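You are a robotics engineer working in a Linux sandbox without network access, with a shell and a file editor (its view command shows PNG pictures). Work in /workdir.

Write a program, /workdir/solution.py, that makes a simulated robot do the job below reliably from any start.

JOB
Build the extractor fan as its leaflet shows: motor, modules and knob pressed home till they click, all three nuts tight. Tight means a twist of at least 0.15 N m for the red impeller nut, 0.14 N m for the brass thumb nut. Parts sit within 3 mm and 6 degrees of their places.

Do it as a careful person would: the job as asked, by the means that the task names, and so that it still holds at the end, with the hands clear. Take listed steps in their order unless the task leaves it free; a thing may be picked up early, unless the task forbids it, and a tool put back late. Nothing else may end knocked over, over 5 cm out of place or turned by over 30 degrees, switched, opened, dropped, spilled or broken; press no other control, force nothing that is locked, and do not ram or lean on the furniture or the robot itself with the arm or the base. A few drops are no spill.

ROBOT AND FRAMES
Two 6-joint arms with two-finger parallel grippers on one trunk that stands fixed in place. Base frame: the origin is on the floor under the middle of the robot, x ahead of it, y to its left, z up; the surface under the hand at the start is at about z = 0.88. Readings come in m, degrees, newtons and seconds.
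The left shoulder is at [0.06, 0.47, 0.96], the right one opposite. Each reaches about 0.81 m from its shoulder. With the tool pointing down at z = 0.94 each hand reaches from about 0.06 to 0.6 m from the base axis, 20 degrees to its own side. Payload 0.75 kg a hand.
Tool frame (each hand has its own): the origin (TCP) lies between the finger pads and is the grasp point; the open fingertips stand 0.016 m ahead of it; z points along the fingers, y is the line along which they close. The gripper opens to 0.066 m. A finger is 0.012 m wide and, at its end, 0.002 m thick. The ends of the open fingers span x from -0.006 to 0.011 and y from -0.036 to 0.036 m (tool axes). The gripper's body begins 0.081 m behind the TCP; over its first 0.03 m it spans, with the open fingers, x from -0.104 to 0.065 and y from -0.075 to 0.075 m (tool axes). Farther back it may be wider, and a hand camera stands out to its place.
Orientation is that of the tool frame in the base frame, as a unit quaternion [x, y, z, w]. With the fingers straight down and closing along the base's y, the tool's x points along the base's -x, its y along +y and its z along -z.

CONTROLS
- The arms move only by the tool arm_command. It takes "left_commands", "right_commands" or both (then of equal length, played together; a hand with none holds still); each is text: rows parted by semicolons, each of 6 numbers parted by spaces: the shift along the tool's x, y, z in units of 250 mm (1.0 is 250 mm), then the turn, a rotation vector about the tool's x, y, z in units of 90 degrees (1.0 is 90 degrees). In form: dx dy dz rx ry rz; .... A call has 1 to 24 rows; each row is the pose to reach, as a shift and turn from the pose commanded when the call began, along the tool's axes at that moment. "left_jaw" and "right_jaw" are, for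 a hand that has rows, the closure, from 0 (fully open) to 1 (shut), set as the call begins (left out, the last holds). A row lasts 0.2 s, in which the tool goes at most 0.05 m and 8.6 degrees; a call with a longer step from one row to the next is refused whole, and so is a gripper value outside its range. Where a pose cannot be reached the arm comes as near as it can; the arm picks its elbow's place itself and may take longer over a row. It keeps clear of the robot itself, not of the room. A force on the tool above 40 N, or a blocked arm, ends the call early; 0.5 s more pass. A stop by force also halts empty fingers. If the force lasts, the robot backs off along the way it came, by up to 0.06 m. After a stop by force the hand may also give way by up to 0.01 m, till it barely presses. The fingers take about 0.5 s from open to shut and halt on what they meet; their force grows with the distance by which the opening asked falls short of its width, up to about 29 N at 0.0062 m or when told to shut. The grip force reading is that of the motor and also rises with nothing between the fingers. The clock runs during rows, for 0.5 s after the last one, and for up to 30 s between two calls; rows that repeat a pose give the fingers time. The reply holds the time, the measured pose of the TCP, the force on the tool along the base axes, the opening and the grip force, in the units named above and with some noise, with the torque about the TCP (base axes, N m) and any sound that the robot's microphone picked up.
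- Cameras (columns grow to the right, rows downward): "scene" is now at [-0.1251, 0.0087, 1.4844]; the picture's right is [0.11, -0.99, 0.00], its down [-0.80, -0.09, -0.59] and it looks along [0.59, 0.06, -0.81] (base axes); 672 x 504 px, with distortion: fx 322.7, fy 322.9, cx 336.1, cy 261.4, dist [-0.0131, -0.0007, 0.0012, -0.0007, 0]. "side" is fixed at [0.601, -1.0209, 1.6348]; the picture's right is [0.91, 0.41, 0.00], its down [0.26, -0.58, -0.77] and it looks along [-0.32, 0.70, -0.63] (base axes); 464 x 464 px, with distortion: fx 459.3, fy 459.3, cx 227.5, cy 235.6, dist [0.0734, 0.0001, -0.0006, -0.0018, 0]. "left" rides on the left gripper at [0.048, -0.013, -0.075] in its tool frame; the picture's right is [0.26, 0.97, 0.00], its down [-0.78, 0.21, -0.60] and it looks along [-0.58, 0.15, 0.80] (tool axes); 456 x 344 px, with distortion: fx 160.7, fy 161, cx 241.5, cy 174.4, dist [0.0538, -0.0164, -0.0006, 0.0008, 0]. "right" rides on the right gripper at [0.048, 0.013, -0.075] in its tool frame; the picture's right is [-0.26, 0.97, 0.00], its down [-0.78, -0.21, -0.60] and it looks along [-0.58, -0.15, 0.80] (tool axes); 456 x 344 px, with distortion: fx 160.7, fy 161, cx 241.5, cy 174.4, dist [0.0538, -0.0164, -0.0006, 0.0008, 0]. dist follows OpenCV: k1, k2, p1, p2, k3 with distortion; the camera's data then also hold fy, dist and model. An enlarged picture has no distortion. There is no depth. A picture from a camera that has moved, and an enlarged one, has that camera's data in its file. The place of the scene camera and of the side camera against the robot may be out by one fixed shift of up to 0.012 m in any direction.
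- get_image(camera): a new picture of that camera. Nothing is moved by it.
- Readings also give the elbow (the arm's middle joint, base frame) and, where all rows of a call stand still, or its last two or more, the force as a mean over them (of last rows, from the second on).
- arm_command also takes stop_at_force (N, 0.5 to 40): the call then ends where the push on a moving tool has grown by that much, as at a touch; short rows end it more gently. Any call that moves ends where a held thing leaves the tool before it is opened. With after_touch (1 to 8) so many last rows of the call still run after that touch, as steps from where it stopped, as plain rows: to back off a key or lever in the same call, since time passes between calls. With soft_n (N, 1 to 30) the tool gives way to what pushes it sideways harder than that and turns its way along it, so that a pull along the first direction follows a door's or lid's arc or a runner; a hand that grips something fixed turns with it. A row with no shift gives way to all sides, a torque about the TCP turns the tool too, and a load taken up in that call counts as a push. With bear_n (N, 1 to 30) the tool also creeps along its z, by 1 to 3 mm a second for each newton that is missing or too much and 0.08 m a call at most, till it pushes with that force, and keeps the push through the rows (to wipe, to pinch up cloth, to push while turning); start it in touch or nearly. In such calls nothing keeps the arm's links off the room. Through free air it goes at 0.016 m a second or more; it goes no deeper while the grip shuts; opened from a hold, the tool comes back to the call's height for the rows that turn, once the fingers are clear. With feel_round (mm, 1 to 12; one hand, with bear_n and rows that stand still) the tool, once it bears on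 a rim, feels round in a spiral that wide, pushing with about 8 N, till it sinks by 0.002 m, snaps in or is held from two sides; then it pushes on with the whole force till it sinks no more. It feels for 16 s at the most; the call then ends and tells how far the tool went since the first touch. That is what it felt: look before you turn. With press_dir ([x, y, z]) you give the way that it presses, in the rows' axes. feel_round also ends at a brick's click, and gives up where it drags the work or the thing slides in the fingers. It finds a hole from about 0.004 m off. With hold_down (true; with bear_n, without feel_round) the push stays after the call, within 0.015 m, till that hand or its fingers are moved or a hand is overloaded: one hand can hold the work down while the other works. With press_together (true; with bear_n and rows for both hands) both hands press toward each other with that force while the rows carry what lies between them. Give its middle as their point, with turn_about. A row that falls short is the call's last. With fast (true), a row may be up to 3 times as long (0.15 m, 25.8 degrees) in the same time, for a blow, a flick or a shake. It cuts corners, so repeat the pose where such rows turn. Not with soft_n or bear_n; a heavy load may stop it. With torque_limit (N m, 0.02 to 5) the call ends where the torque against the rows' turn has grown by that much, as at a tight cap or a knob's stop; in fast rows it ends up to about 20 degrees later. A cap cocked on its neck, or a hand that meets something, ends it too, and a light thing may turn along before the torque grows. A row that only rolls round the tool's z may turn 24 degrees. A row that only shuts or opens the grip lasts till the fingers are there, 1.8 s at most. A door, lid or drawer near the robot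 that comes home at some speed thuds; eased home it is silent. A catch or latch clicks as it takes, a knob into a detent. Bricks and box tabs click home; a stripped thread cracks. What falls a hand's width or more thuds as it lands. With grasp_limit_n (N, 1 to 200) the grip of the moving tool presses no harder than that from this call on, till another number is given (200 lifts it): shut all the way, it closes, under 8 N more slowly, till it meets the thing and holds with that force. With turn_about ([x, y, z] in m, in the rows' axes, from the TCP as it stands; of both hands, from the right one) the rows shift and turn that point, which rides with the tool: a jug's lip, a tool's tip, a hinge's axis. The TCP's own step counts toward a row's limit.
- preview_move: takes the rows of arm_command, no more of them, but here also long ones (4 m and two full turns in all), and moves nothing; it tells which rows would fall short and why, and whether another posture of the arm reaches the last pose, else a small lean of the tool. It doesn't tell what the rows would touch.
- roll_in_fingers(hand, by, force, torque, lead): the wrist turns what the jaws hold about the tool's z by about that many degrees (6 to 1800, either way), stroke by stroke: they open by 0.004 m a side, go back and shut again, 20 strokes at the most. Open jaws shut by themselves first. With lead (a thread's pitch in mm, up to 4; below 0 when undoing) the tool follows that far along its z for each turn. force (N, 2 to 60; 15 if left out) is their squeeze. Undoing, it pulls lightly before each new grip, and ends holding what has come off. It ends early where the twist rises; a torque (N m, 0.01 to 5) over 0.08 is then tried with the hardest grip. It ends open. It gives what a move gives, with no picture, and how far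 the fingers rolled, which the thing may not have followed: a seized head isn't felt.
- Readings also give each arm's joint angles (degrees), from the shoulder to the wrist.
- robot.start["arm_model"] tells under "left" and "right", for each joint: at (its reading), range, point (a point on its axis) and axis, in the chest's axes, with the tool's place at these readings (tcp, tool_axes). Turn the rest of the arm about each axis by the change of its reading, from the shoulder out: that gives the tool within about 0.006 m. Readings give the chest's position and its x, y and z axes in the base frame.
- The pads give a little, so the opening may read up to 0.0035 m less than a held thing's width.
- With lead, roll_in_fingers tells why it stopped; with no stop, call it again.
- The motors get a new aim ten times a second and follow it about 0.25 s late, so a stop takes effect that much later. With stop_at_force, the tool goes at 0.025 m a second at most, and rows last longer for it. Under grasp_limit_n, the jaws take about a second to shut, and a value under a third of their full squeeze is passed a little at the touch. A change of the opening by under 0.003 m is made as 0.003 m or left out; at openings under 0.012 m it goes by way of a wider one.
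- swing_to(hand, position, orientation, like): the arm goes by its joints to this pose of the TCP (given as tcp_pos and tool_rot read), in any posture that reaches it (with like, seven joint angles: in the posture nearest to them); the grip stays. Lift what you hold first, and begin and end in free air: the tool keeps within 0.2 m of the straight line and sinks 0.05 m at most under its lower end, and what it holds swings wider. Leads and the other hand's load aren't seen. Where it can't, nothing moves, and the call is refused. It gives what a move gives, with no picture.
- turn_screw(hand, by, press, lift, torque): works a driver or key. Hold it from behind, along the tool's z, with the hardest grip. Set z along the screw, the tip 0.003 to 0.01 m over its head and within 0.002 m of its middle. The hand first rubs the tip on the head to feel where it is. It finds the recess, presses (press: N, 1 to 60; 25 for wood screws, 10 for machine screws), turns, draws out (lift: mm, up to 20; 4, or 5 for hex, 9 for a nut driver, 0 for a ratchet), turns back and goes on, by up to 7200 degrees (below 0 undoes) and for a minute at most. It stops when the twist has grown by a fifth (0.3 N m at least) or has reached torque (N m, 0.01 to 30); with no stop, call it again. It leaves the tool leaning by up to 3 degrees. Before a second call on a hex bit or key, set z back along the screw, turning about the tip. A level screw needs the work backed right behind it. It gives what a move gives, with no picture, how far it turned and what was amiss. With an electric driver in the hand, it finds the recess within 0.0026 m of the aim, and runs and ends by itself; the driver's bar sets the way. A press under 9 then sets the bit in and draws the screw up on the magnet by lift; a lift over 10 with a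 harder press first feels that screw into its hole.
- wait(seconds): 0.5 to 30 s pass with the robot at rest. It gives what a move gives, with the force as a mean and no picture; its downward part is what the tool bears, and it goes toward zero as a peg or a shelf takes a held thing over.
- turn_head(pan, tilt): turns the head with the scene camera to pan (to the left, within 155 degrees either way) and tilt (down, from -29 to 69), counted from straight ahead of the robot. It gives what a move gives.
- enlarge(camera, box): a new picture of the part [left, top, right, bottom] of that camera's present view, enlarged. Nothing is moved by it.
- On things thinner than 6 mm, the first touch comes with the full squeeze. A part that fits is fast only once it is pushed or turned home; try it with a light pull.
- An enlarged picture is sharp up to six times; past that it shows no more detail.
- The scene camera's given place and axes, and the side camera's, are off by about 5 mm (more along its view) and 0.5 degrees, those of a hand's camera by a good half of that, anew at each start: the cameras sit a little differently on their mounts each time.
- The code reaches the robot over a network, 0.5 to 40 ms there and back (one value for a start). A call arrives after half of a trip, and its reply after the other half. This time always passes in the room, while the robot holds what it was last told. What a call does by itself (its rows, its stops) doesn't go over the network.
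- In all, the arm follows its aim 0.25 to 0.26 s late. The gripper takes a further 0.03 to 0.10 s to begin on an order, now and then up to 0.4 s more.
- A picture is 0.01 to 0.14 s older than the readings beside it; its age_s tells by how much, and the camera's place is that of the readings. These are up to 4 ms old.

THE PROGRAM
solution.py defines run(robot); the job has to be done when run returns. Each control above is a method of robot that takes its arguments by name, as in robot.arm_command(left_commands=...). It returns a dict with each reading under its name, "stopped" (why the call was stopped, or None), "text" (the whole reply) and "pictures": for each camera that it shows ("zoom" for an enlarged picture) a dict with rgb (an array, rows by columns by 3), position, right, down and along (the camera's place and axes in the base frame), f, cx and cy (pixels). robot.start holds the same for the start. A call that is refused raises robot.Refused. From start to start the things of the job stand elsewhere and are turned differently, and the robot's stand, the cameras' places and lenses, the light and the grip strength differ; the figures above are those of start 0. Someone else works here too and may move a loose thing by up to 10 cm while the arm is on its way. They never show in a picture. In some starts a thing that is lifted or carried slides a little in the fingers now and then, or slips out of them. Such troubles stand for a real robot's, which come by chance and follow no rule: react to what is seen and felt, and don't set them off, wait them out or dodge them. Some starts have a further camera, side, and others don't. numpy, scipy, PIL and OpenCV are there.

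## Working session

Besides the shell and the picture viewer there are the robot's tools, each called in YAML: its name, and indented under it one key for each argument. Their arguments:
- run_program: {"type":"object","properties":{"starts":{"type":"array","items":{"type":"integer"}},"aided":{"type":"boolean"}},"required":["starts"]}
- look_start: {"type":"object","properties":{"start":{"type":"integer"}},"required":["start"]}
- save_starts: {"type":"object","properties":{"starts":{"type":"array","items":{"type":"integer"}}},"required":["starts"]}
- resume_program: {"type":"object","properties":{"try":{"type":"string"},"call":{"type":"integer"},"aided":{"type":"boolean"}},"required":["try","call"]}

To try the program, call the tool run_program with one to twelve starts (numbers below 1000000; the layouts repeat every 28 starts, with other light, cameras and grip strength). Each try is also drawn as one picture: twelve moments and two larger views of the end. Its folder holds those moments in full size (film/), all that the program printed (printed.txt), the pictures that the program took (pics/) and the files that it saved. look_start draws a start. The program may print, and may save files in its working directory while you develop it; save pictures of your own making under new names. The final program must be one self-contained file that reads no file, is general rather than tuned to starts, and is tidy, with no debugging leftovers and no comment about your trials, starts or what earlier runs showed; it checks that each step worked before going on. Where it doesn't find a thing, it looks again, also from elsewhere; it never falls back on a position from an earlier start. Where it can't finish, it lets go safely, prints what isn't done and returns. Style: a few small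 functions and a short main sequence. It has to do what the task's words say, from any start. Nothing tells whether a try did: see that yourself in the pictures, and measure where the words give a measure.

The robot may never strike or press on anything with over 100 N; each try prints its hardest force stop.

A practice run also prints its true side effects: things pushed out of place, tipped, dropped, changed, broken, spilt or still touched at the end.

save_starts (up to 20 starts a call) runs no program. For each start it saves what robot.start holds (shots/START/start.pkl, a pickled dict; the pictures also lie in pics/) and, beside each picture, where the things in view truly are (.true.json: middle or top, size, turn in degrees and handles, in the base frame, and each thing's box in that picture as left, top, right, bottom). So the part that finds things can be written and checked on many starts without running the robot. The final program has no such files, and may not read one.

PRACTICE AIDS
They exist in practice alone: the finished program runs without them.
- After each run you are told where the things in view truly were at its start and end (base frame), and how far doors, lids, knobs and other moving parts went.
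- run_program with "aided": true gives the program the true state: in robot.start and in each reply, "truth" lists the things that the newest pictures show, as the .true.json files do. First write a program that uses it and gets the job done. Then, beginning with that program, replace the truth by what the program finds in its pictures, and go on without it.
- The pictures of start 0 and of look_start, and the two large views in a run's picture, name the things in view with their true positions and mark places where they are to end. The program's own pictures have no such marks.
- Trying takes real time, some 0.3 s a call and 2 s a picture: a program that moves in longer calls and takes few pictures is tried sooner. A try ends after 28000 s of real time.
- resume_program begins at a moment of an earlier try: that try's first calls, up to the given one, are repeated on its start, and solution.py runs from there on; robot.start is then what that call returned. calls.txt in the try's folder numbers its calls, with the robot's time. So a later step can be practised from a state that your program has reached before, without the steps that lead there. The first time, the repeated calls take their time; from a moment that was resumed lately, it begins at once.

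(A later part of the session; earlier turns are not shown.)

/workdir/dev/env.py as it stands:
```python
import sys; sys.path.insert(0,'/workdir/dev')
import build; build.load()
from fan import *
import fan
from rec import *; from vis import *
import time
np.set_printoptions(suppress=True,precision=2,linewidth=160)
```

```bash
cd /workdir && cat src/l_nuts.py && cat src/f_arm.py
```

```text
# ---------------------------------------------------------------- nuts

STROKE = 150  # the wrist rolls this far either way
LIGHT_GRIP, TURNING_GRIP, FULL_GRIP = 9, 20, 200
THREAD = 7 * MM


def roll(arm, degrees, step=22, about=np.eye(4), **options):
    """Turns the tool about the z of a frame that rides with it; tells whether it got there."""
    count = int(abs(degrees) / step) + 1
    aims = [arm.aim @ about @ pose(rot(Z * degrees * (k + 1) / count)) @ inv(about) for k in range(count)]
    return all(arm.command(aims[k:k + 24], **options) for k in range(0, count, 24))


def centre_over(arm, point):
    """Puts the tool upright on a point, without rolling it."""
    for _ in range(6):
        goal = pose(rot(swing(arm.T[:3, 2], -Z)) @ arm.T[:3, :3], point)
        if arm.miss(goal, Grip.DEPTH * MM * Z, 0.4) < 0.9:
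            break
        arm.line(goal, learn=0.4)


def look_at_nut(arm, nut):
    """Finds how high on its thread the nut is."""
    rig = arm.rig
    rig.doubt_housing(4, 2)
    home = look_at_housing(arm) @ nut.home
    nut.T = shift((nut.T - home)[2, 3] * Z) @ home
    view = arm.view(nut.centre + (nut.corners - nut.centre) * 1.6)
    fit = register([view], nut.shape, nut.T, leeway(0.3, np.array([0.5, 0.5, 2])), others=rig.others(nut))
    if fit.score < 0.35:
        raise Trouble(f"the {nut.name} is not on its thread")
    nut.T = fit.T
    return (nut.T - home)[2, 3]


def regrip(arm, nut, force):
    """Lets go of the nut, rolls the wrist back and grips again. Gives the nut's height on its thread."""
    grip = nut.grips[0]
    if arm.gap < grip.width - 4.5 * MM:
        raise Trouble(f"the {nut.name} has slipped out of the fingers")
    arm.stay(3, grip.ajar + 3 * MM)
    centre_over(arm, apply(nut.T, grip.point) + Grip.DEPTH * MM * Z)
    roll(arm, -STROKE - arm.q[5])
    height = look_at_nut(arm, nut)
    centre_over(arm, apply(nut.T, grip.point) + Grip.DEPTH * MM * Z)
    arm.stay(6, 0, grasp_limit_n=force)
    return height


def start_thread(arm):
    """Sets the held nut on the tip of its thread and turns it gently about its own axis, till it has sunk on."""
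    nut = arm.held
    for _ in range(6):
        tool = hover(arm)
        arm.line(shift((THREAD - 2 * MM) * Z) @ tool, 0.05)
        arm.stay(2, 0, grasp_limit_n=LIGHT_GRIP)
        for _ in range(2):
            arm.bear(2)
        roll(arm, max(arm.q[5] - STROKE, -120), 8, arm.load, torque_limit=0.1)
        if height_above(arm, tool) < THREAD + 2 * MM or height_above(arm, place_seen(arm) @ arm.grip.T) < THREAD + 3.5 * MM:
            nut.T, nut.mounted, arm.held = shift(THREAD * Z) @ tool @ arm.load, True, None
            return
        arm.stay(2, 0, grasp_limit_n=FULL_GRIP)
        arm.line(shift((nut.depth + 12 * MM) * Z) @ tool)
        arm.rig.doubt_housing(1.5, 3)
    raise Trouble(f"the {nut.name} does not catch its thread")


def press_by_nut(arm):
    """Lifts the loose motor a little by the nut in the fingers, and presses it home anew."""
    tool = arm.T
    arm.stay(2, 0, grasp_limit_n=FULL_GRIP)
    arm.line(shift(4 * MM * Z) @ tool, 0.1)
    arm.line(tool, 0.1)
    press(arm, arm.rig.clicks_due)
    arm.line(arm.T)


def tighten(arm, nut):
    """Twists the nut on in small steps; tells whether it got tight."""
    regrip(arm, nut, FULL_GRIP)
    arm.bear(8)
    twists, tight = [], False
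    while arm.q[5] < STROKE and arm.gap > nut.grips[0].width - 3 * MM and not tight:
        roll(arm, 8, 2.1)
        twists.append(arm.reading("moment")[2])
        tight = twists[-1] > 0.42 or sum(twist > 0.22 for twist in twists[-8:]) >= 3
    arm.line(arm.T)
    return tight


def screw(arm, nut):
    """Runs a nut down its thread, stroke by stroke, and tightens it."""
    rig, stops, on_motor = arm.rig, 0, nut.name == "red nut"
    for _ in range(18):
        near = regrip(arm, nut, TURNING_GRIP) < 2 * MM
        if on_motor and rig.clicks < rig.clicks_due:
            press_by_nut(arm)
            continue
        arm.bear(2 if on_motor else 4)
        stops = 0 if roll(arm, 2 * STROKE, 8 if on_motor or near or stops else 22, torque_limit=0.09) else stops + 1
        arm.line(arm.T)
        if stops > (not near) and tighten(arm, nut):
            arm.stay(3, nut.grips[0].opening)
            if look_at_nut(arm, nut) < 3 * MM:
                return release(arm, nut.grips[0])
    raise Trouble(f"the {nut.name} does not get tight")


def reseat(rig):
    """If something was heard to pop out, presses on what is mounted till it has clicked in again."""
    for part in rig.mounted[::-1]:
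        with suppress(Trouble):
            if rig.clicks < rig.clicks_due and part.name == "red nut":
                screw(approach(rig, part, part.grips[:1]), part)
            elif rig.clicks < rig.clicks_due and part.fixing == "click":
                grips = [grip for a in (0, 90) for grip in leaning((0, 0, part.top / MM + 8), a, part.straddle / MM)]
                press_on_top(approach(rig, part, grips), part, rig.clicks_due)
    if rig.clicks < rig.clicks_due:
        raise Trouble("something has popped out and does not click in again")


# ---------------------------------------------------------------- the arms

class Arm:
    """One arm. Its poses are true ones: the motors' readings with the joints' offsets added."""

    SOFTNESS = np.array([0.28, 0.38, 0.25, 0.7, 0.65, 2.0])  # degrees for each N m

    def __init__(self, rig, side):
        self.rig, self.side = rig, side
        self.chain = Chain(rig.reply["arm_model"][side], np.array(rig.reply["chest position"]))
        self.given_mount = inv(self.read) @ View(rig.reply["pictures"][side]).given
        self.mount = self.given_mount
        self.offsets, self.calibrated = np.zeros(6), False
        self.trim = np.zeros(6)
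        self.aim, self.trust = self.read, 1
        self.held, self.grip, self.taken_from = None, None, None

    def reading(self, name):
        return np.array(self.rig.reply[f"{self.side}_{name}"])

    @property
    def read(self):
        return pose(Rotation.from_quat(self.reading("tool_rot")).as_matrix(), self.reading("tcp_pos"))

    @property
    def q(self):
        return self.chain.joints(self.read) + self.offsets

    @property
    def T(self):
        return self.chain.tool(self.q)

    @property
    def load(self):
        """The pose of the held part in the tool's frame."""
        return inv(self.grip.T)

    @property
    def gap(self):
        return float(self.reading("finger_gap"))

    def track_aim(self, known):
        """The commanded pose is not reported, but shows in the motors' torque."""
        points, axes, _ = self.chain.frames(self.q)
        torque = np.r_[(axes[:3] * np.cross(points[4] - points[:3], self.reading("wrist_force"))).sum(1),
                       axes[3:] @ self.reading("moment")]
        self.trust = min(self.trust + 1, 8) if known else 1
        self.aim = between(self.aim, self.chain.tool(self.q - self.offsets - self.SOFTNESS * torque), 1 / self.trust)

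    def command(self, aims, gap=None, **options):
        """Sends one call whose rows are these commanded poses; tells whether it ran to its end."""
        steps = [inv(self.aim) @ T for T in aims]
        rows = [" ".join(f"{v:.5f}" for v in [*(D[:3, 3] / 0.25), *(rotvec(D) / 90)]) for D in steps]
        options[f"{self.side}_commands"] = ";".join(rows)
        if gap is not None:
            options[f"{self.side}_jaw"] = float(np.clip(1 - gap / WIDEST, 0, 1))
        reply = self.rig.call("arm_command", **options)
        ended = not reply["stopped"] and "out of reach" not in reply["text"]
        self.aim = aims[-1]
        self.track_aim(ended and not options.keys() & {"bear_n", "soft_n"})
        return ended

    def stay(self, rows, gap=None, **options):
        return self.command([self.aim] * rows, gap, **options)

    def slack(self):
        """Degrees by which the aim of a joint must lead it, either way, to overcome its friction."""
        load = norm(self.chain.frames(self.q)[0][4, :2] - self.chain.shoulder[:2])
        return np.array([[-0.07, -0.3 - 2.2 * load, -0.3, -0.06, -0.2, -0.05], [0.07, 0.35 + load, 0.25, 0.06, 0.2, 0.05]])

    def follow(self, path, pace=1.0, rest=1, learn=0.0, **options):
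        """Goes through a list of joint angles; with learn, that share of the error is made up for from then on."""
        if path[-1][4] < 6:
            raise Trouble(f"the {self.side} wrist can't bend that way")
        at, slack, path = self.q, self.slack(), np.array(path, float)
        path[:, 5] = np.unwrap([at[5], *path[:, 5]], period=360)[1:].clip(-171, 171)
        aims = [self.chain.joints(self.aim) + self.offsets]
        lead = np.clip(aims[0] - at - self.trim, *slack * 0.6)
        for q in path:
            moving = abs(q - at) > 0.08
            lead = np.where(moving, np.where(q > at, slack[1], slack[0]), lead)
            at = np.where(moving, q, at)
            aims.append(q + lead + self.trim)
        rows = [self.chain.tool(q - self.offsets) for q in self.paced(aims, pace)]
        rows += rows[-1:] * rest
        for chunk in np.array_split(rows, (len(rows) - 1) // 24 + 1):
            if not self.command(chunk, **options):
                return False
        self.trim = self.trim + learn * np.clip(path[-1] - self.q, -1, 1)
        return True

    def paced(self, aims, pace):
        """Evenly spaced rows along a path of joint aims."""
        fine = np.vstack([np.linspace(a, b, int(abs(b - a).max() / 2) + 2)[1:] for a, b in zip(aims, aims[1:])])
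        fine = np.vstack([aims[0], fine])
        poses = [self.chain.tool(q) for q in fine]
        steps = [max(norm(B[:3, 3] - A[:3, 3]) / 0.038, norm(rotvec(inv(A) @ B)) / 7.2) for A, B in zip(poses, poses[1:])]
        clock = np.r_[0, np.cumsum(steps)] / pace
        times = np.linspace(0, clock[-1], int(clock[-1]) + 2)[1:]
        return list(np.column_stack([np.interp(times, clock, column) for column in fine.T]))

    def straight(self, T):
        """Joint angles along the straight way to a pose."""
        start = self.T
        n = int(max(norm(T[:3, 3] - start[:3, 3]) / (6 * MM), norm(rotvec(inv(start) @ T)) / 4)) + 1
        return [self.chain.joints(between(start, T, (k + 1) / n)) for k in range(n)]

    def line(self, T, pace=0.35, **options):
        return self.follow(self.straight(T), pace, **options)

    def bear(self, force):
        """Leans straight down with about that force; the shoulder is left ready to follow what gives way."""
        points, axes, T = self.chain.frames(self.q)
        lead = self.SOFTNESS * (axes * np.cross(T[:3, 3] - points, -force * Z)).sum(1)
        lead[1] += self.slack()[1, 1]
        goal = self.chain.tool(self.q + lead - self.offsets)
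        self.command([between(self.aim, goal, share) for share in (*np.linspace(0, 1, 3 + int(force / 8))[1:], 1)])

    def glide(self, point, by):
        """Takes the load off and moves a point sideways, while friction holds the shoulder and so the height."""
        weights = np.array([0.1, 0.1, 1, 1 / MM, 1 / MM, 1 / MM])
        jacobian = self.chain.jacobian(self.q, point) * [1, 0, 1, 1, 1, 1] * weights[:, None]
        step = np.linalg.solve(jacobian.T @ jacobian + 0.05 * np.eye(6), jacobian.T @ (np.r_[0, 0, 0, by] * weights))
        step += self.slack()[1] * np.clip(step / 0.3, -1, 1)
        start = self.q - self.offsets + [0, 0.15, 0, 0, 0, 0]
        aims = [self.chain.tool(start + step * share) for share in (0, 0, 0.25, 0.5, 0.75, 1)]
        self.command([between(self.aim, aims[0], 0.5), *aims])

    def miss(self, T, point, height=0.5):
        """Millimetres by which a point of the tool's frame is off its place in a pose; the turn counts a little."""
        off = (apply(self.T, point) - apply(T, point)) / MM
        return norm([*off[:2], height * off[2], 0.5 * norm(rotvec(inv(self.T) @ T))])

    def settle(self, T, back, within, point=FINGERTIP * MM * Z, height=0.5, tries=4):
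        """Comes to a pose, and anew from a step back, till it is met well enough. Tells whether the way was free."""
        for k in range(tries):
            if k:
                self.line(shift(back) @ T, rest=0)
            self.line(T, 0.15, learn=0.5)
            miss = self.miss(T, point, height)
            if miss < within or (k and miss > 10):
                break
        return miss < 10

    def view(self, points=None):
        """A picture of the hand's camera; with points, an enlarged one that takes them in."""
        picture = self.rig.picture(self.side, self.blank(), points)
        view = View(picture, screens=[(finger_shape(self.gap), np.eye(4))])
        view.q, view.tint = self.chain.joints(view.given @ inv(self.given_mount)), self.blank().tint
        return self.placed(view)

    def placed(self, view):
        view.tool = self.chain.tool(view.q + self.offsets)
        view.camera = view.tool @ self.mount
        view.screens = [(view.screens[0][0], view.tool)]
        return view

    def blank(self):
        """The camera where it is now, for telling where things would show."""
        view = self.rig.lenses[self.side]
        view.camera = self.T @ self.mount
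        return view
```

```bash
cd /workdir && cat src/k_hands.py && cat dev/calls.py
```

```text
# ---------------------------------------------------------------- picking and placing

def look_at(arm, part):
    """Refines the pose of a part in front of the hand's camera, unless another one hides it."""
    rig, others = arm.rig, arm.rig.others(part)
    if arm.blank().shows(apply(part.T, part.coarse), others).mean() < 0.35:
        return
    view = arm.view(part.centre + (part.corners - part.centre) * (1 + 0.008 / part.radius))
    fit = register([view], part.shape, part.T, leeway(3, np.array([3, 3, 1.5])), others=others)
    if fit.score < 0.36 or colour_match(rig, view, part, fit.T, others) < 0.015:
        raise Trouble(f"the {part.name} is not where it was")
    part.T = fit.T
    if check_ends(view, part, others):
        raise Trouble(f"the {part.name} lies the other way round")


def look_in_hand(arm):
    """Refines the pose of the held part in the fingers. Gives the view."""
    part = arm.held
    others = arm.rig.others(part)
    view = arm.view(part.centre + (part.corners - part.centre) * (1 + 0.006 / part.radius))
    pads = apply(view.tool, Grip.DEPTH * MM * Z)
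    snug, loose = (register([view], part.shape, view.tool @ arm.load, leeway(*np.array(spread), view.tool), pads, others)
                   for spread in (([0.3, 0.6, 0.3], [1, 0.7, 0.7]), ([3, 7, 3], [2.5, 1, 3])))
    fit = loose if loose.score > snug.score + 0.04 else snug
    if fit.score < 0.35:
        raise Trouble(f"the {part.name} is not in the fingers as it was")
    arm.grip = arm.grip.at(inv(fit.T) @ view.tool)
    return view


def look_at_housing(arm, *closer):
    """The pose of the housing as the hand's camera sees it."""
    housing = arm.rig.sight_housing([arm.view(arm.rig.housing.corners), *closer], arm)
    if housing is None:
        raise Trouble("the housing is not where it was")
    return housing


def take_hold(arm, part, grip, tool):
    """Goes to a part, looks at it from near by and grips it."""
    rig, planned = arm.rig, tool @ inv(grip.T)
    park(rig, arm)
    terrain = Terrain(rig) if part is rig.housing else Terrain(rig, part)
    roomy = terrain.admits(np.array([tool, tool @ BACK]), grip.opening, CLOSE).all()
    travel(arm, tool @ BACK, gap=grip.opening if roomy else grip.ajar)
    for back in (14 * MM, 0):
        if part is not rig.housing:
            look_at(arm, part)
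        tool = part.aligned(look_at_housing(arm) if part is rig.housing else part.T, planned) @ grip.T
        if not arm.settle(tool @ shift(-back * Z), -6 * MM * tool[:3, 2], 6 if back else 1.6):
            rig.mishaps.append(tool)
            arm.line(arm.T @ BACK)
            raise Trouble(f"the hand can't get to the {part.name} that way")
    arm.stay(5, 0, grasp_limit_n=200)
    if abs(arm.gap - grip.width) > 4.5 * MM or arm.gap < grip.width / 4:
        rig.mishaps.append(tool)
        raise Trouble(f"the fingers missed the {part.name}")


def pick(arm, part, grip, tool):
    take_hold(arm, part, grip, tool)
    before = part.T if part.name == "impeller" else part.aligned(part.T, tool @ inv(grip.T))
    arm.held, arm.grip, arm.taken_from = part, grip.at(inv(before) @ arm.T), before
    arm.line(shift(15 * MM * Z) @ arm.T)
    arm.line(arm.chain.reaching(shift(20 * MM * Z) @ arm.T), 0.6)
    look_in_hand(arm)


def tool_for(arm, T, rise=0.015):
    """The best pose of the tool that puts the held part at T."""
    part, now = arm.held, arm.T @ arm.load
    if norm((now - T)[:2, 3]) < 8 * MM and angle(now[:3, 2], T[:3, 2]) < 20:
        return part.aligned(T, now) @ arm.grip.T
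    terrain = Terrain(arm.rig)
    for allowance in (0, 2 * MM, 5 * MM):
        cost, tools = grip_costs(arm, part, arm.grip, shift(allowance * Z) @ T[None], terrain, rise - allowance)
        if np.isfinite(cost[0]):
            return part.aligned(T, tools[0] @ arm.load) @ arm.grip.T
    raise Trouble(f"there is no room to put the {part.name} down")


def release(arm, grip):
    """Opens the fingers and draws them back."""
    arm.line(arm.T)
    if arm.held:
        arm.held.T, arm.held = arm.T @ arm.load, None
    arm.stay(3, grip.ajar)
    arm.line(arm.T @ BACK)


def set_down(arm, T):
    part, tool = arm.held, tool_for(arm, T)
    travel(arm, shift(15 * MM * Z) @ tool)
    with suppress(Trouble):
        look_in_hand(arm)
    tool = part.aligned(T, tool @ arm.load) @ arm.grip.T
    arm.line(shift(4 * MM * Z) @ tool)
    arm.line(shift(-2 * MM * Z) @ tool, 0.1)
    release(arm, arm.grip)
    look_at(arm, part)


def drag(arm, part, turn, way):
    """Draws a part over the counter, with the shut fingertips hooked over its far edge."""
    park(arm.rig, arm)
    travel(arm, tip_on(part.behind(way), turn) @ BACK, gap=0)
    look_at(arm, part)
    tool = tip_on(part.behind(way), turn)
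    arm.line(shift(10 * MM * Z) @ tool, 0.15, learn=0.5)
    arm.line(shift(-3 * MM * Z) @ tool, 0.1)
    for _ in range(3):
        if (arm.T - tool)[2, 3] > -2 * MM:
            arm.bear(4)
    arm.follow([arm.chain.joints(shift(way * share - 6 * MM * Z) @ tool) for share in np.linspace(0.05, 1, 12)], 0.1)
    arm.line(shift(way + 10 * MM * Z) @ tool)
    part.T = shift(way) @ part.T


def slide(arm, grip, goal):
    """Slides the housing over the board."""
    rig = arm.rig
    start = rig.housing.T
    take_hold(arm, rig.housing, grip, start @ grip.T)
    start = rig.housing.T
    hold = inv(start) @ arm.T
    arm.follow([arm.chain.joints(between(start, goal, share) @ hold) for share in np.linspace(0, 1, 30)], 0.25)
    reached = arm.T @ inv(hold)
    rig.move_housing(pose(rot(Z * heading(reached[:3, 0])), [*reached[:2, 3], BOARD]))
    rig.doubt_housing(4, 5)
    release(arm, grip)
    look_at_housing(arm)


# ---------------------------------------------------------------- fitting parts

def place_seen(arm):
    """The place of the held part in the housing, as the arm reckons."""
    rig, part = arm.rig, arm.held
    close = look_in_hand(arm)
    if part.name != "cover":
        return look_at_housing(arm, close) @ part.home
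    held = arm.T @ arm.load
    view = rig.view(np.vstack([rig.housing.corners, apply(held, part.shape.corners)]))
    view.screens = [(finger_shape(arm.gap), arm.T)]
    housing = rig.sight_housing([view], least=0.35)
    fit = register([view], part.shape, held, leeway(np.array([0.3, 0.3, 1]), np.array([2, 2, 0.5])))
    if housing is None or fit.score < 0.35:
        raise Trouble("the head's camera does not show the cover over the housing")
    return held @ inv(fit.T) @ housing @ part.home


def hover(arm):
    """Brings the held part to just above its place. Gives the tool's pose with the part home."""
    rig, part = arm.rig, arm.held
    tool = tool_for(arm, rig.housing.T @ part.home, part.depth + 8 * MM)
    if norm((arm.T @ arm.load - tool @ arm.load)[:2, 3]) > 10 * MM:
        travel(arm, arm.chain.reaching(shift((part.depth + 22 * MM) * Z) @ tool))
    for above, within in ((12 * MM, 3), (5 * MM, 1.3)):
        tool = part.aligned(place_seen(arm), tool @ arm.load) @ arm.grip.T
        if arm.chain.margin(tool) < -5:
            raise Trouble(f"the {part.name} does not reach its place in this grip")
        arm.settle(shift((part.depth + above) * Z) @ tool, 6 * MM * Z, within, arm.load[:3, 3], 0.3)
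    return tool


def height_above(arm, tool):
    """How far the held part is above where it would be with the tool in that pose."""
    return (arm.T @ arm.load - tool @ arm.load)[2, 3]


def dip_in(arm, tool, attempt):
    """Tilts the held part so that an edge catches at the mouth of its place, and glides it up to that catch."""
    part = arm.held
    tilt = -10 if part.name in ("impeller", "knob") else 10
    mouth = shift(part.depth * Z) @ tool @ arm.load
    ways = np.array([mouth[:3, :3] @ toward(corner) for corner in (55, 125, 235, 305)])
    tools = np.array([shift(-1.5 * MM * way) @ turn_about(mouth[:3, 3], tilt * np.cross(Z, way)) @ mouth @ arm.grip.T
                      for way in ways])
    outward = ways @ unit(mouth[:3, 3] - arm.chain.shoulder)
    cost = posture_costs(arm, tools, 5 * MM) + room_costs(Terrain(arm.rig), tools, arm.grip) + 3 * outward
    if not np.isfinite(cost).any():
        return tool
    k = np.argsort(cost)[attempt % np.isfinite(cost).sum()]
    arm.settle(shift(5 * MM * Z) @ tools[k], 5 * MM * Z, 0.9, arm.load[:3, 3], 0.2)
    arm.line(shift(-1.5 * MM * Z) @ tools[k], 0.06)
    arm.glide((arm.T @ arm.load)[:3, 3], 5 * MM * ways[k])
    arm.line(shift((1.5 * ways[k] - 5 * Z) * MM) @ arm.T, 0.05)
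    return shift([*(arm.T @ arm.load - mouth)[:2, 3], 0]) @ shift(ways[k] * MM) @ tool


def press(arm, clicks, forces=(11, 16, 20, 23, 26, 30)):
    """Leans down harder and harder till so many clicks have been heard."""
    for force in forces:
        if arm.rig.clicks < clicks:
            arm.bear(force)


def enter(arm, clicks):
    """Gets the held part into the mouth of its place. Gives the tool's pose with the part home."""
    rig, part = arm.rig, arm.held
    for attempt in range(12):
        tool = hover(arm)
        if attempt % 2 and part.radius < 0.06:
            tool = dip_in(arm, tool, attempt // 2)
        arm.line(shift((part.depth - 3.5 * MM) * Z) @ tool, 0.07)
        rig.doubt_housing(1.5, 3)
        if part.fixing:
            press(arm, clicks, (11, 16, 20))
            if rig.clicks >= clicks or height_above(arm, place_seen(arm) @ arm.grip.T) < part.depth - 3 * MM:
                return tool
        elif height_above(arm, tool) < part.depth - 0.7 * MM:
            arm.line(shift((part.depth - 7 * MM) * Z) @ tool, 0.07)
            if height_above(arm, tool) < part.depth - 3 * MM:
                return tool
        arm.line(shift(12 * MM * Z) @ arm.T)
    raise Trouble(f"the {part.name} does not go in")


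def approach(rig, part, grips):
    """Brings a hand up to a part that sits in the housing, ready for the best of some grips. Gives its arm."""
    terrain = Terrain(rig, part)
    ways = [(*grip_costs(arm, part, grip, part.T[None], terrain), arm, grip) for arm in rig.arms for grip in grips]
    cost, tools, arm, grip = min(ways, key=lambda way: way[0][0])
    if not np.isfinite(cost[0]):
        raise Trouble(f"the {part.name} is out of reach")
    park(rig, arm)
    travel(arm, tools[0] @ BACK, gap=grip.ajar)
    return arm


def press_on_top(arm, part, clicks):
    """Pushes a part down with the fingertips, which stand above it."""
    top = part.top + max(part.T[2, 3] - (arm.rig.housing.T @ part.home)[2, 3], 0)
    tool = tip_on(apply(look_at_housing(arm) @ part.home, top * Z), arm.T[:3, :3])
    arm.line(shift(14 * MM * Z) @ tool)
    arm.stay(4, part.straddle)
    arm.settle(shift(5 * MM * Z) @ tool, 5 * MM * Z, 1.5)
    arm.line(shift(-2 * MM * Z) @ tool, 0.1)
    press(arm, clicks)
    arm.line(shift(16 * MM * Z) @ tool)


def insert(arm):
    """Lowers the held part into its place, and presses it till it clicks if it is one that does."""
    rig, part = arm.rig, arm.held
    clicks = rig.clicks_due + (part.fixing == "click")
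    tool = enter(arm, clicks)
    if part.fixing:
        press(arm, clicks)
    else:
        arm.line(shift(-MM * Z) @ tool, 0.08)
        arm.bear(5)
    release(arm, arm.grip)
    for _ in range(2):
        if part.fixing and rig.clicks < clicks:
            press_on_top(arm, part, clicks)


import sys;exec(open('/workdir/dev/env.py').read())
run=sys.argv[1];d,log=load(glob.glob(f'/workdir/runs/{run}*')[0]);a,b=int(sys.argv[2]),int(sys.argv[3])
for n,name,kw,r,t in log:
    if a<=n<=b and 'clock' in r:
        side=kw.get('hand') or ('left' if 'left_commands' in kw else 'right')
        rows=kw.get(side+'_commands','').split(';')
        q=np.array(r[side+'_joint angles'])[[0,1,3,4,5,6]]
        extra=[l for l in r['text'].splitlines() if not l.startswith(('left_','right_','chest','head','clock','left joints','right joints','stops so far'))]
        print(n,'%.1f'%r['clock'],name[:4],side[0],len(rows),{k:v for k,v in kw.items() if 'commands' not in k and k not in('press_dir','hand')} or '',np.round(np.array(r[side+'_tcp_pos'])*1e3,1),q.round(1),'F',np.round(r[side+'_wrist_force']),'M',np.array(r[side+'_moment']),'g%.1f'%(r[side+'_finger_gap']*1e3),str(extra or '')[:300])
```

```bash
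cd /workdir && python dev/calls.py 061_start143 318 425 | cut -c1-200 | grep -v "get_\|enla"
```

```text
318 374.1 arm_ r 4  [ 447.1 -353.4  920.7] [ 14.7  13.4  99.7   4.5  66.8 -12. ] F [ 1. -1. -9.] M [ 0.19 -0.34 -0.07] g22.4 
319 375.0 arm_ r 2  [ 446.  -353.3  938.7] [ 14.8  12.2  97.8   4.4  70.1 -11.5] F [ 2. -1. -9.] M [ 0.19 -0.28 -0.1 ] g22.4 
321 378.9 arm_ r 15  [337.4 -59.4 991.1] [54.3 28.5 62.4  4.2 89.2 -1.9] F [-10. -16.  -4.] M [-0.15  0.21  0.04] g22.4 
324 380.6 arm_ r 3  [339.5 -56.  986.8] [54.3 28.8 62.8  4.1 87.6 -2.2] F [2. 1. 5.] M [-0.23  0.29  0.  ] g22.4 
327 382.4 arm_ r 4  [337.9 -56.  976.8] [54.3 28.8 64.7  4.6 86.  -2.2] F [14. 20.  3.] M [-0.36  0.13  0.02] g22.4 
328 384.6 arm_ r 8  [338.4 -56.1 973. ] [54.2 28.7 65.6  4.7 84.8 -2.5] F [12. 16.  8.] M [-0.53  0.17  0.01] g22.4 
329 385.5 arm_ r 2 {'grasp_limit_n': 9, 'right_jaw': 1.0} [338.4 -56.1 973. ] [54.2 28.7 65.6  4.7 84.8 -2.5] F [ 9. 14.  6.] M [-0.22  0.03  0.02] g22.7 
330 386.6 arm_ r 3  [338.4 -56.1 972.8] [54.2 28.7 65.7  4.6 84.8 -2.5] F [-4. -5.  5.] M [ 0.12 -0.2  -0.06] g22.7 
331 387.8 arm_ r 3  [338.4 -56.1 972.8] [54.2 28.7 65.6  4.6 84.8 -2.5] F [-11. -14.   1.] M [ 0.24 -0.25 -0.01] g22.7 
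332 393.9 arm_ r 16 {'torque_limit': 0.1} [339.2 -57.7 972.1] [ 54.   28.6  65.9   4.7  84.6 117.2] F [ 8. 10. 16.] M [-0.55  0.16  0.16] g22.7 ['heard: pop']
333 395.2 arm_ r 3 {'right_jaw': 0.48484848484848486} [338.5 -57.8 969.9] [ 54.   28.6  66.3   4.8  84.4 117.2] F [1. 3. 5.] M [-0.35  0.09  0.04] g33.8 ['heard: snap']
334 396.6 arm_ r 4  [338.  -58.1 976. ] [ 54.   28.2  65.8   4.9  85.1 117.3] F [ 2.  1. -7.] M [ 0.25 -0.29 -0.01] g33.8 
335 397.7 arm_ r 3  [337.6 -57.3 976.3] [ 54.1  28.2  65.8   5.1  85.  117.3] F [-5. -8. -2.] M [-0.14  0.08  0.03] g33.8 
336 398.6 arm_ r 2  [337.9 -57.  975.5] [ 54.1  28.2  65.9   5.1  84.7 117.3] F [3. 2. 6.] M [-0.17  0.25  0.02] g33.8 
337 401.8 arm_ r 13  [337.7 -57.3 973.8] [  54.1   28.4   66.     5.    84.7 -147.5] F [1. 0. 5.] M [-0.26  0.26  0.01] g33.8 
340 404.3 arm_ r 6 {'grasp_limit_n': 20, 'right_jaw': 1.0} [337.8 -57.  973.8] [  54.1   28.4   66.     5.1   84.7 -148.2] F [ 1. -0.  2.] M [-0.1   0.22  0.02] g23.0 
341 405.4 arm_ r 3  [337.9 -57.  973.7] [  54.1   28.5   65.8    5.    84.8 -148.2] F [-11. -15.   1.] M [ 0.28 -0.3  -0.04] g23.0 
342 411.1 arm_ r 24 {'torque_limit': 0.09} [338.7 -56.5 973.2] [54.1 28.5 65.9  5.  84.6 41. ] F [-10. -14.   0.] M [ 0.33 -0.21  0.02] g23.0 
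343 414.6 arm_ r 14 {'torque_limit': 0.09} [338.5 -56.7 972.8] [ 54.1  28.6  65.8   4.9  84.7 151.2] F [1. 0. 7.] M [-0.26 -0.07  0.08] g23.0 
344 415.5 arm_ r 2  [338.6 -56.6 972.8] [ 54.1  28.6  65.8   4.9  84.7 151.5] F [1. 2. 7.] M [-0.25  0.01 -0.03] g23.0 
345 416.9 arm_ r 3 {'right_jaw': 0.48484848484848486} [338.5 -56.5 972.8] [ 54.1  28.6  65.8   4.9  84.7 151.5] F [4. 7. 3.] M [-0.32  0.12  0.02] g34.0 
346 418.0 arm_ r 3  [337.3 -57.3 974.8] [ 54.1  28.2  66.1   5.   84.7 151.5] F [15. 19.  2.] M [-0.25  0.06  0.01] g34.0 
347 421.3 arm_ r 14  [336.9 -57.9 975.7] [  54.1   28.1   66.     4.9   85.  -147.9] F [-1. -1. -6.] M [ 0.24 -0.3   0.  ] g34.0 
350 422.8 arm_ r 3  [337.2 -56.7 975. ] [  54.1   28.2   66.     5.    84.7 -148.2] F [-4. -7.  1.] M [0.   0.14 0.04] g34.0 
351 425.0 arm_ r 6 {'grasp_limit_n': 20, 'right_jaw': 1.0} [337.2 -56.8 973.7] [  54.1   28.4   66.     5.    84.7 -148.2] F [-10. -14.   0.] M [0.19 0.   0.  ] g23.0 
352 426.1 arm_ r 3  [337.4 -56.6 973.6] [  54.1   28.4   66.     5.    84.6 -148.2] F [ 8. 10. 15.] M [-0.37  0.27  0.06] g23.0 
353 431.9 arm_ r 24 {'torque_limit': 0.09} [338.5 -56.8 973.1] [54.1 28.5 66.   4.9 84.6 41. ] F [ -9. -14.   1.] M [ 0.37 -0.2   0.01] g23.0 
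354 435.2 arm_ r 14 {'torque_limit': 0.09} [338.1 -56.9 972.7] [ 54.1  28.6  65.9   5.   84.8 151.4] F [-5. -7.  4.] M [ 0.01 -0.28  0.09] g23.0 ['heard: pop']
355 436.1 arm_ r 2  [338.  -56.9 972.8] [ 54.1  28.6  65.9   5.   84.8 151.6] F [-5. -8. -0.] M [ 0.11 -0.31 -0.02] g23.0 
356 437.5 arm_ r 3 {'right_jaw': 0.48484848484848486} [337.8 -56.8 972.9] [ 54.1  28.6  65.9   5.   84.8 151.6] F [-5. -7. -2.] M [ 0.04 -0.21  0.  ] g34.0 ['heard: snap']
357 440.8 arm_ r 14  [338.  -56.2 972.6] [  54.1   28.6   65.9    5.1   84.6 -147.8] F [5. 6. 5.] M [-0.22  0.23  0.  ] g34.0 
360 442.2 arm_ r 3  [336.7 -56.7 972.4] [  54.2   28.5   66.2    5.1   84.6 -147.6] F [ 8. 10. -3.] M [ 0.25 -0.06  0.01] g34.0 
361 444.4 arm_ r 6 {'grasp_limit_n': 20, 'right_jaw': 1.0} [335.5 -57.1 972.3] [  54.2   28.3   66.3    5.    84.6 -147.5] F [14. 18.  2.] M [-0.31  0.3   0.07] g23.2 
362 445.5 arm_ r 3  [335.7 -56.9 972. ] [  54.2   28.4   66.4    5.    84.5 -147.5] F [ 4.  6. 11.] M [-0.19 -0.18  0.  ] g23.2 
363 454.4 arm_ r 24 {'torque_limit': 0.09} [338.  -57.  971.3] [54.1 28.6 66.1  4.9 84.6 41.4] F [3. 3. 8.] M [ 0.12 -0.08  0.06] g23.0 
364 457.8 arm_ r 14 {'torque_limit': 0.09} [336.6 -58.4 970.9] [ 54.1  28.5  66.4   5.   84.7 152. ] F [-2. -4.  7.] M [ 0.05 -0.36  0.08] g23.0 ['heard: pop']
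365 458.7 arm_ r 2  [336.6 -58.4 971. ] [ 54.1  28.5  66.4   5.   84.7 152.2] F [-4. -8. -1.] M [ 0.21 -0.33 -0.02] g23.0 
366 460.1 arm_ r 3 {'right_jaw': 0.48484848484848486} [336.5 -58.4 971. ] [ 54.1  28.5  66.4   5.1  84.7 152.2] F [-6. -8. -3.] M [ 0.08 -0.21  0.  ] g34.0 ['heard: snap']
367 461.0 arm_ r 2  [337.  -55.9 973. ] [ 54.2  28.5  66.    5.1  84.5 152.3] F [-2. -4.  1.] M [-0.32  0.15  0.08] g34.0 
368 461.9 arm_ r 2  [335.4 -56.6 972.7] [ 54.3  28.4  66.1   5.   84.8 152.5] F [ -8. -11.  -6.] M [ 0.29 -0.19 -0.02] g34.0 
369 462.9 arm_ r 2  [335.9 -56.5 973.1] [ 54.3  28.4  66.    4.9  84.8 152.5] F [ -9. -14.  -3.] M [-0.03  0.16  0.03] g34.0 
370 466.2 arm_ r 14  [337.7 -55.8 973.2] [  54.3   28.5   66.     4.7   84.4 -147.5] F [ 0. -2.  3.] M [-0.11  0.2  -0.02] g34.0 
373 467.4 arm_ r 2  [335.8 -57.6 969.1] [  54.3   28.1   67.3    4.8   83.7 -147.5] F [14. 18.  3.] M [-0.32  0.13  0.03] g34.0 
374 468.4 arm_ r 2  [334.9 -59.1 969.4] [  54.3   28.    67.5    4.8   84.  -147.5] F [ 3.  5. -6.] M [ 0.34 -0.17 -0.01] g34.0 
375 469.5 arm_ r 3  [334.8 -58.6 970.9] [  54.3   28.    67.2    4.9   84.1 -147.5] F [-11. -15.  -5.] M [ 0.14 -0.19  0.01] g34.0 
376 470.5 arm_ r 2  [336.1 -57.  972. ] [  54.3   28.    67.     4.9   83.8 -147.5] F [-1. -4.  1.] M [-0.29  0.19  0.07] g34.0 
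377 471.4 arm_ r 2  [334.9 -58.4 970.2] [  54.3   28.2   67.     4.9   84.3 -147.4] F [-11. -16.  -5.] M [ 0.35 -0.11 -0.01] g34.0 
378 473.5 arm_ r 6 {'grasp_limit_n': 20, 'right_jaw': 1.0} [334.9 -58.3 970.4] [  54.3   28.2   66.9    4.9   84.4 -147.4] F [-1. -1.  2.] M [-0.41  0.16  0.03] g23.0 
379 474.7 arm_ r 3  [334.9 -58.3 970.3] [  54.3   28.2   66.9    4.9   84.4 -147.4] F [ -9. -13.   0.] M [ 0.29 -0.16  0.01] g23.0 
380 482.0 arm_ r 24 {'torque_limit': 0.09} [337.2 -58.2 969.7] [54.1 28.6 66.5  5.  84.5 41.3] F [4. 2. 9.] M [0.21 0.   0.03] g23.0 
381 485.4 arm_ r 14 {'torque_limit': 0.09} [335.8 -58.8 969. ] [ 54.2  28.5  66.7   4.9  84.7 152.4] F [ 4.  3. 10.] M [-0.33  0.12  0.09] g23.0 ['heard: pop']
382 486.4 arm_ r 2  [335.7 -58.9 969. ] [ 54.2  28.5  66.7   4.9  84.7 152.4] F [1. 1. 5.] M [-0.32  0.12  0.02] g23.0 
383 487.5 arm_ r 3 {'right_jaw': 0.48484848484848486} [335.8 -58.7 969. ] [ 54.2  28.5  66.7   5.   84.7 152.4] F [2. 0. 2.] M [-0.35  0.13  0.04] g34.0 
384 488.6 arm_ r 3  [335.6 -57.1 969.5] [ 54.3  28.5  66.6   4.9  84.3 152.6] F [10. 12. -1.] M [0.02 0.14 0.02] g34.0 
385 489.6 arm_ r 2  [335.7 -57.2 971.4] [ 54.3  28.3  66.6   4.9  84.3 152.6] F [13. 19.  2.] M [-0.12  0.2   0.05] g34.0 
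386 492.9 arm_ r 14  [334.8 -57.9 970.4] [  54.4   27.9   67.4    4.9   83.7 -147.7] F [ 1.  2. -6.] M [ 0.23 -0.29 -0.01] g34.0 
389 495.4 arm_ r 6 {'grasp_limit_n': 20, 'right_jaw': 1.0} [334.5 -57.9 970.6] [  54.3   27.9   67.4    4.9   83.8 -148.1] F [ 9. 13.  0.] M [-0.09 -0.08 -0.02] g23.0 
390 496.3 arm_ r 2 {'grasp_limit_n': 200, 'right_jaw': 1.0} [334.5 -57.8 970.6] [  54.3   27.9   67.4    4.9   83.8 -148.1] F [11. 13.  1.] M [-0.11 -0.09 -0.05] g22.7 
391 497.4 arm_ r 3  [333.8 -58.8 973.6] [  54.3   27.8   67.     5.    84.6 -148.1] F [-1. -2. -9.] M [ 0.25 -0.32 -0.03] g22.7 
392 499.6 arm_ r 8  [334.4 -57.8 971.6] [  54.3   27.8   67.4    5.    83.8 -148.1] F [5. 5. 9.] M [-0.32  0.31  0.03] g22.7 
393 500.9 arm_ r 4  [334.8 -57.6 971.1] [  54.3   27.8   67.4    4.9   83.6 -148.1] F [-3. -7. 16.] M [-0.1  -0.02  0.04] g22.7 
394 502.4 arm_ r 5  [335.  -57.6 968.5] [  54.4   28.    67.5    4.8   83.5 -148.1] F [-4. -7. 22.] M [ 0.18 -0.28  0.02] g22.7 
395 504.0 arm_ r 5  [335.  -57.6 968.2] [  54.4   28.1   67.5    4.8   83.5 -148.1] F [-3. -2. 26.] M [-0.3  -0.25  0.04] g22.7 
396 505.5 arm_ r 5  [334.8 -57.9 964.6] [  54.4   28.3   68.     4.8   83.1 -148.1] F [ 1.  1. 30.] M [-0.39  0.03  0.09] g22.4 
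397 507.3 arm_ r 6  [334.8 -57.6 962.6] [  54.4   28.6   67.8    4.8   83.3 -148.1] F [-5. -8. 32.] M [-0.07 -0.35  0.04] g22.4 
398 508.3 arm_ r 6  [334.7 -58.1 963.4] [  54.4   28.5   67.8    4.8   83.4 -148.1] F [-0.  0.  5.] M [ 0.28 -0.04  0.05] g22.4 ['heard: snap', 'stopped in row 3 (right hand): the force on the tool pa
399 509.2 arm_ r 2  [334.7 -58.1 963.5] [  54.4   28.5   67.8    4.8   83.4 -148.1] F [-1. -3. -1.] M [ 0.21 -0.21  0.01] g22.4 
400 510.6 arm_ r 3 {'right_jaw': 0.48484848484848486} [334.7 -56.7 963.7] [  54.4   28.5   67.8    5.    83.1 -148.2] F [4. 6. 2.] M [-0.19  0.06 -0.03] g34.3 
401 511.7 arm_ r 3  [334.7 -57.8 971.6] [  54.3   27.7   67.5    5.    83.7 -148.2] F [ 2.  5. -5.] M [-0.04 -0.16 -0.01] g34.3 
402 512.8 arm_ r 3  [334.7 -57.9 971.5] [  54.3   27.7   67.5    5.    83.7 -148.3] F [-2. -2.  1.] M [-0.34  0.12 -0.06] g34.3 
403 513.6 arm_ r 1  [334.7 -58.3 972.3] [  54.3   27.7   67.3    5.    83.9 -148.3] F [-12. -16.  -4.] M [ 0.35 -0.09 -0.02] g34.3 
406 514.8 arm_ r 2  [334.9 -58.  971.3] [  54.3   27.9   67.2    5.    84.  -148.3] F [-6. -9.  0.] M [-0.19  0.29  0.  ] g34.3 
407 517.1 arm_ r 6 {'grasp_limit_n': 20, 'right_jaw': 1.0} [335.2 -57.8 970.3] [  54.3   28.1   67.1    4.9   84.  -148.3] F [-5. -7.  0.] M [-0.23  0.06  0.02] g22.7 
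408 518.2 arm_ r 3  [335.2 -57.8 970.3] [  54.3   28.1   67.1    5.    84.  -148.4] F [-5. -6.  3.] M [-0.12 -0.13 -0.02] g22.7 
409 527.2 arm_ r 24 {'torque_limit': 0.09} [336.3 -57.6 969.6] [54.2 28.3 66.9  4.9 84.1 40.4] F [-6. -7.  1.] M [ 0.14 -0.25  0.04] g22.7 
410 530.5 arm_ r 14 {'torque_limit': 0.09} [335.9 -58.  969.2] [ 54.2  28.3  67.    4.9  84.  151.2] F [0. 0. 7.] M [-0.02 -0.18  0.07] g22.7 
411 531.4 arm_ r 2  [335.9 -58.  969.2] [ 54.2  28.3  67.    4.9  84.1 151.3] F [-3. -4.  2.] M [ 0.29 -0.15  0.01] g22.7 
412 532.8 arm_ r 3 {'right_jaw': 0.48484848484848486} [335.9 -58.  969.2] [ 54.2  28.3  67.    4.9  84.1 151.3] F [-3. -6.  0.] M [ 0.21 -0.04  0.02] g33.8 
413 533.9 arm_ r 3  [335.7 -57.5 968.8] [ 54.2  28.3  67.1   5.   83.9 151.3] F [12. 16.  1.] M [-0.22  0.07  0.02] g33.8 
414 537.2 arm_ r 14  [335.  -58.3 967.4] [  54.3   28.1   67.7    4.8   83.5 -147.6] F [ 8. 12. -1.] M [-0.25  0.1   0.01] g33.8 
417 539.7 arm_ r 6 {'grasp_limit_n': 20, 'right_jaw': 1.0} [334.7 -58.  967.4] [  54.3   28.1   67.7    5.    83.5 -148.1] F [10. 14. -0.] M [-0.24 -0.01  0.05] g22.7 
418 540.8 arm_ r 3  [334.7 -57.9 967.2] [  54.3   28.1   67.7    5.    83.4 -148.1] F [-4. -4.  6.] M [-0.15 -0.2   0.01] g22.7 
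419 549.4 arm_ r 24 {'torque_limit': 0.09} [336.4 -57.6 966.4] [54.3 28.2 67.6  4.8 83.2 41. ] F [-2. -3.  4.] M [ 0.12 -0.21  0.05] g22.7 
420 552.7 arm_ r 14 {'torque_limit': 0.09} [335.6 -58.6 966. ] [ 54.2  28.3  67.6   5.   83.6 151.4] F [-6. -9.  4.] M [ 0.18 -0.46  0.01] g22.7 
421 553.6 arm_ r 2  [335.6 -58.6 966. ] [ 54.2  28.3  67.6   5.   83.6 151.5] F [-2. -5.  3.] M [-0.1   0.01  0.06] g22.7 
422 555.0 arm_ r 3 {'right_jaw': 0.48484848484848486} [335.9 -58.  966.2] [ 54.2  28.3  67.6   5.   83.4 151.5] F [4. 3. 5.] M [-0.32  0.11  0.07] g33.5 
423 556.1 arm_ r 3  [335.3 -58.4 967.2] [ 54.2  28.2  67.6   5.   83.6 151.6] F [ 1.  2. -9.] M [ 0.35 -0.14 -0.04] g33.5 
424 557.0 arm_ r 2  [335.3 -58.5 967.2] [ 54.2  28.2  67.6   5.   83.6 151.6] F [ 2.  1. -8.] M [ 0.36 -0.17 -0.04] g33.5 
425 558.0 arm_ r 2  [335.7 -57.4 970. ] [ 54.2  28.2  67.    5.   83.9 151.6] F [ 2.  4. -6.] M [ 0.32 -0.12 -0.01] g33.5 
```

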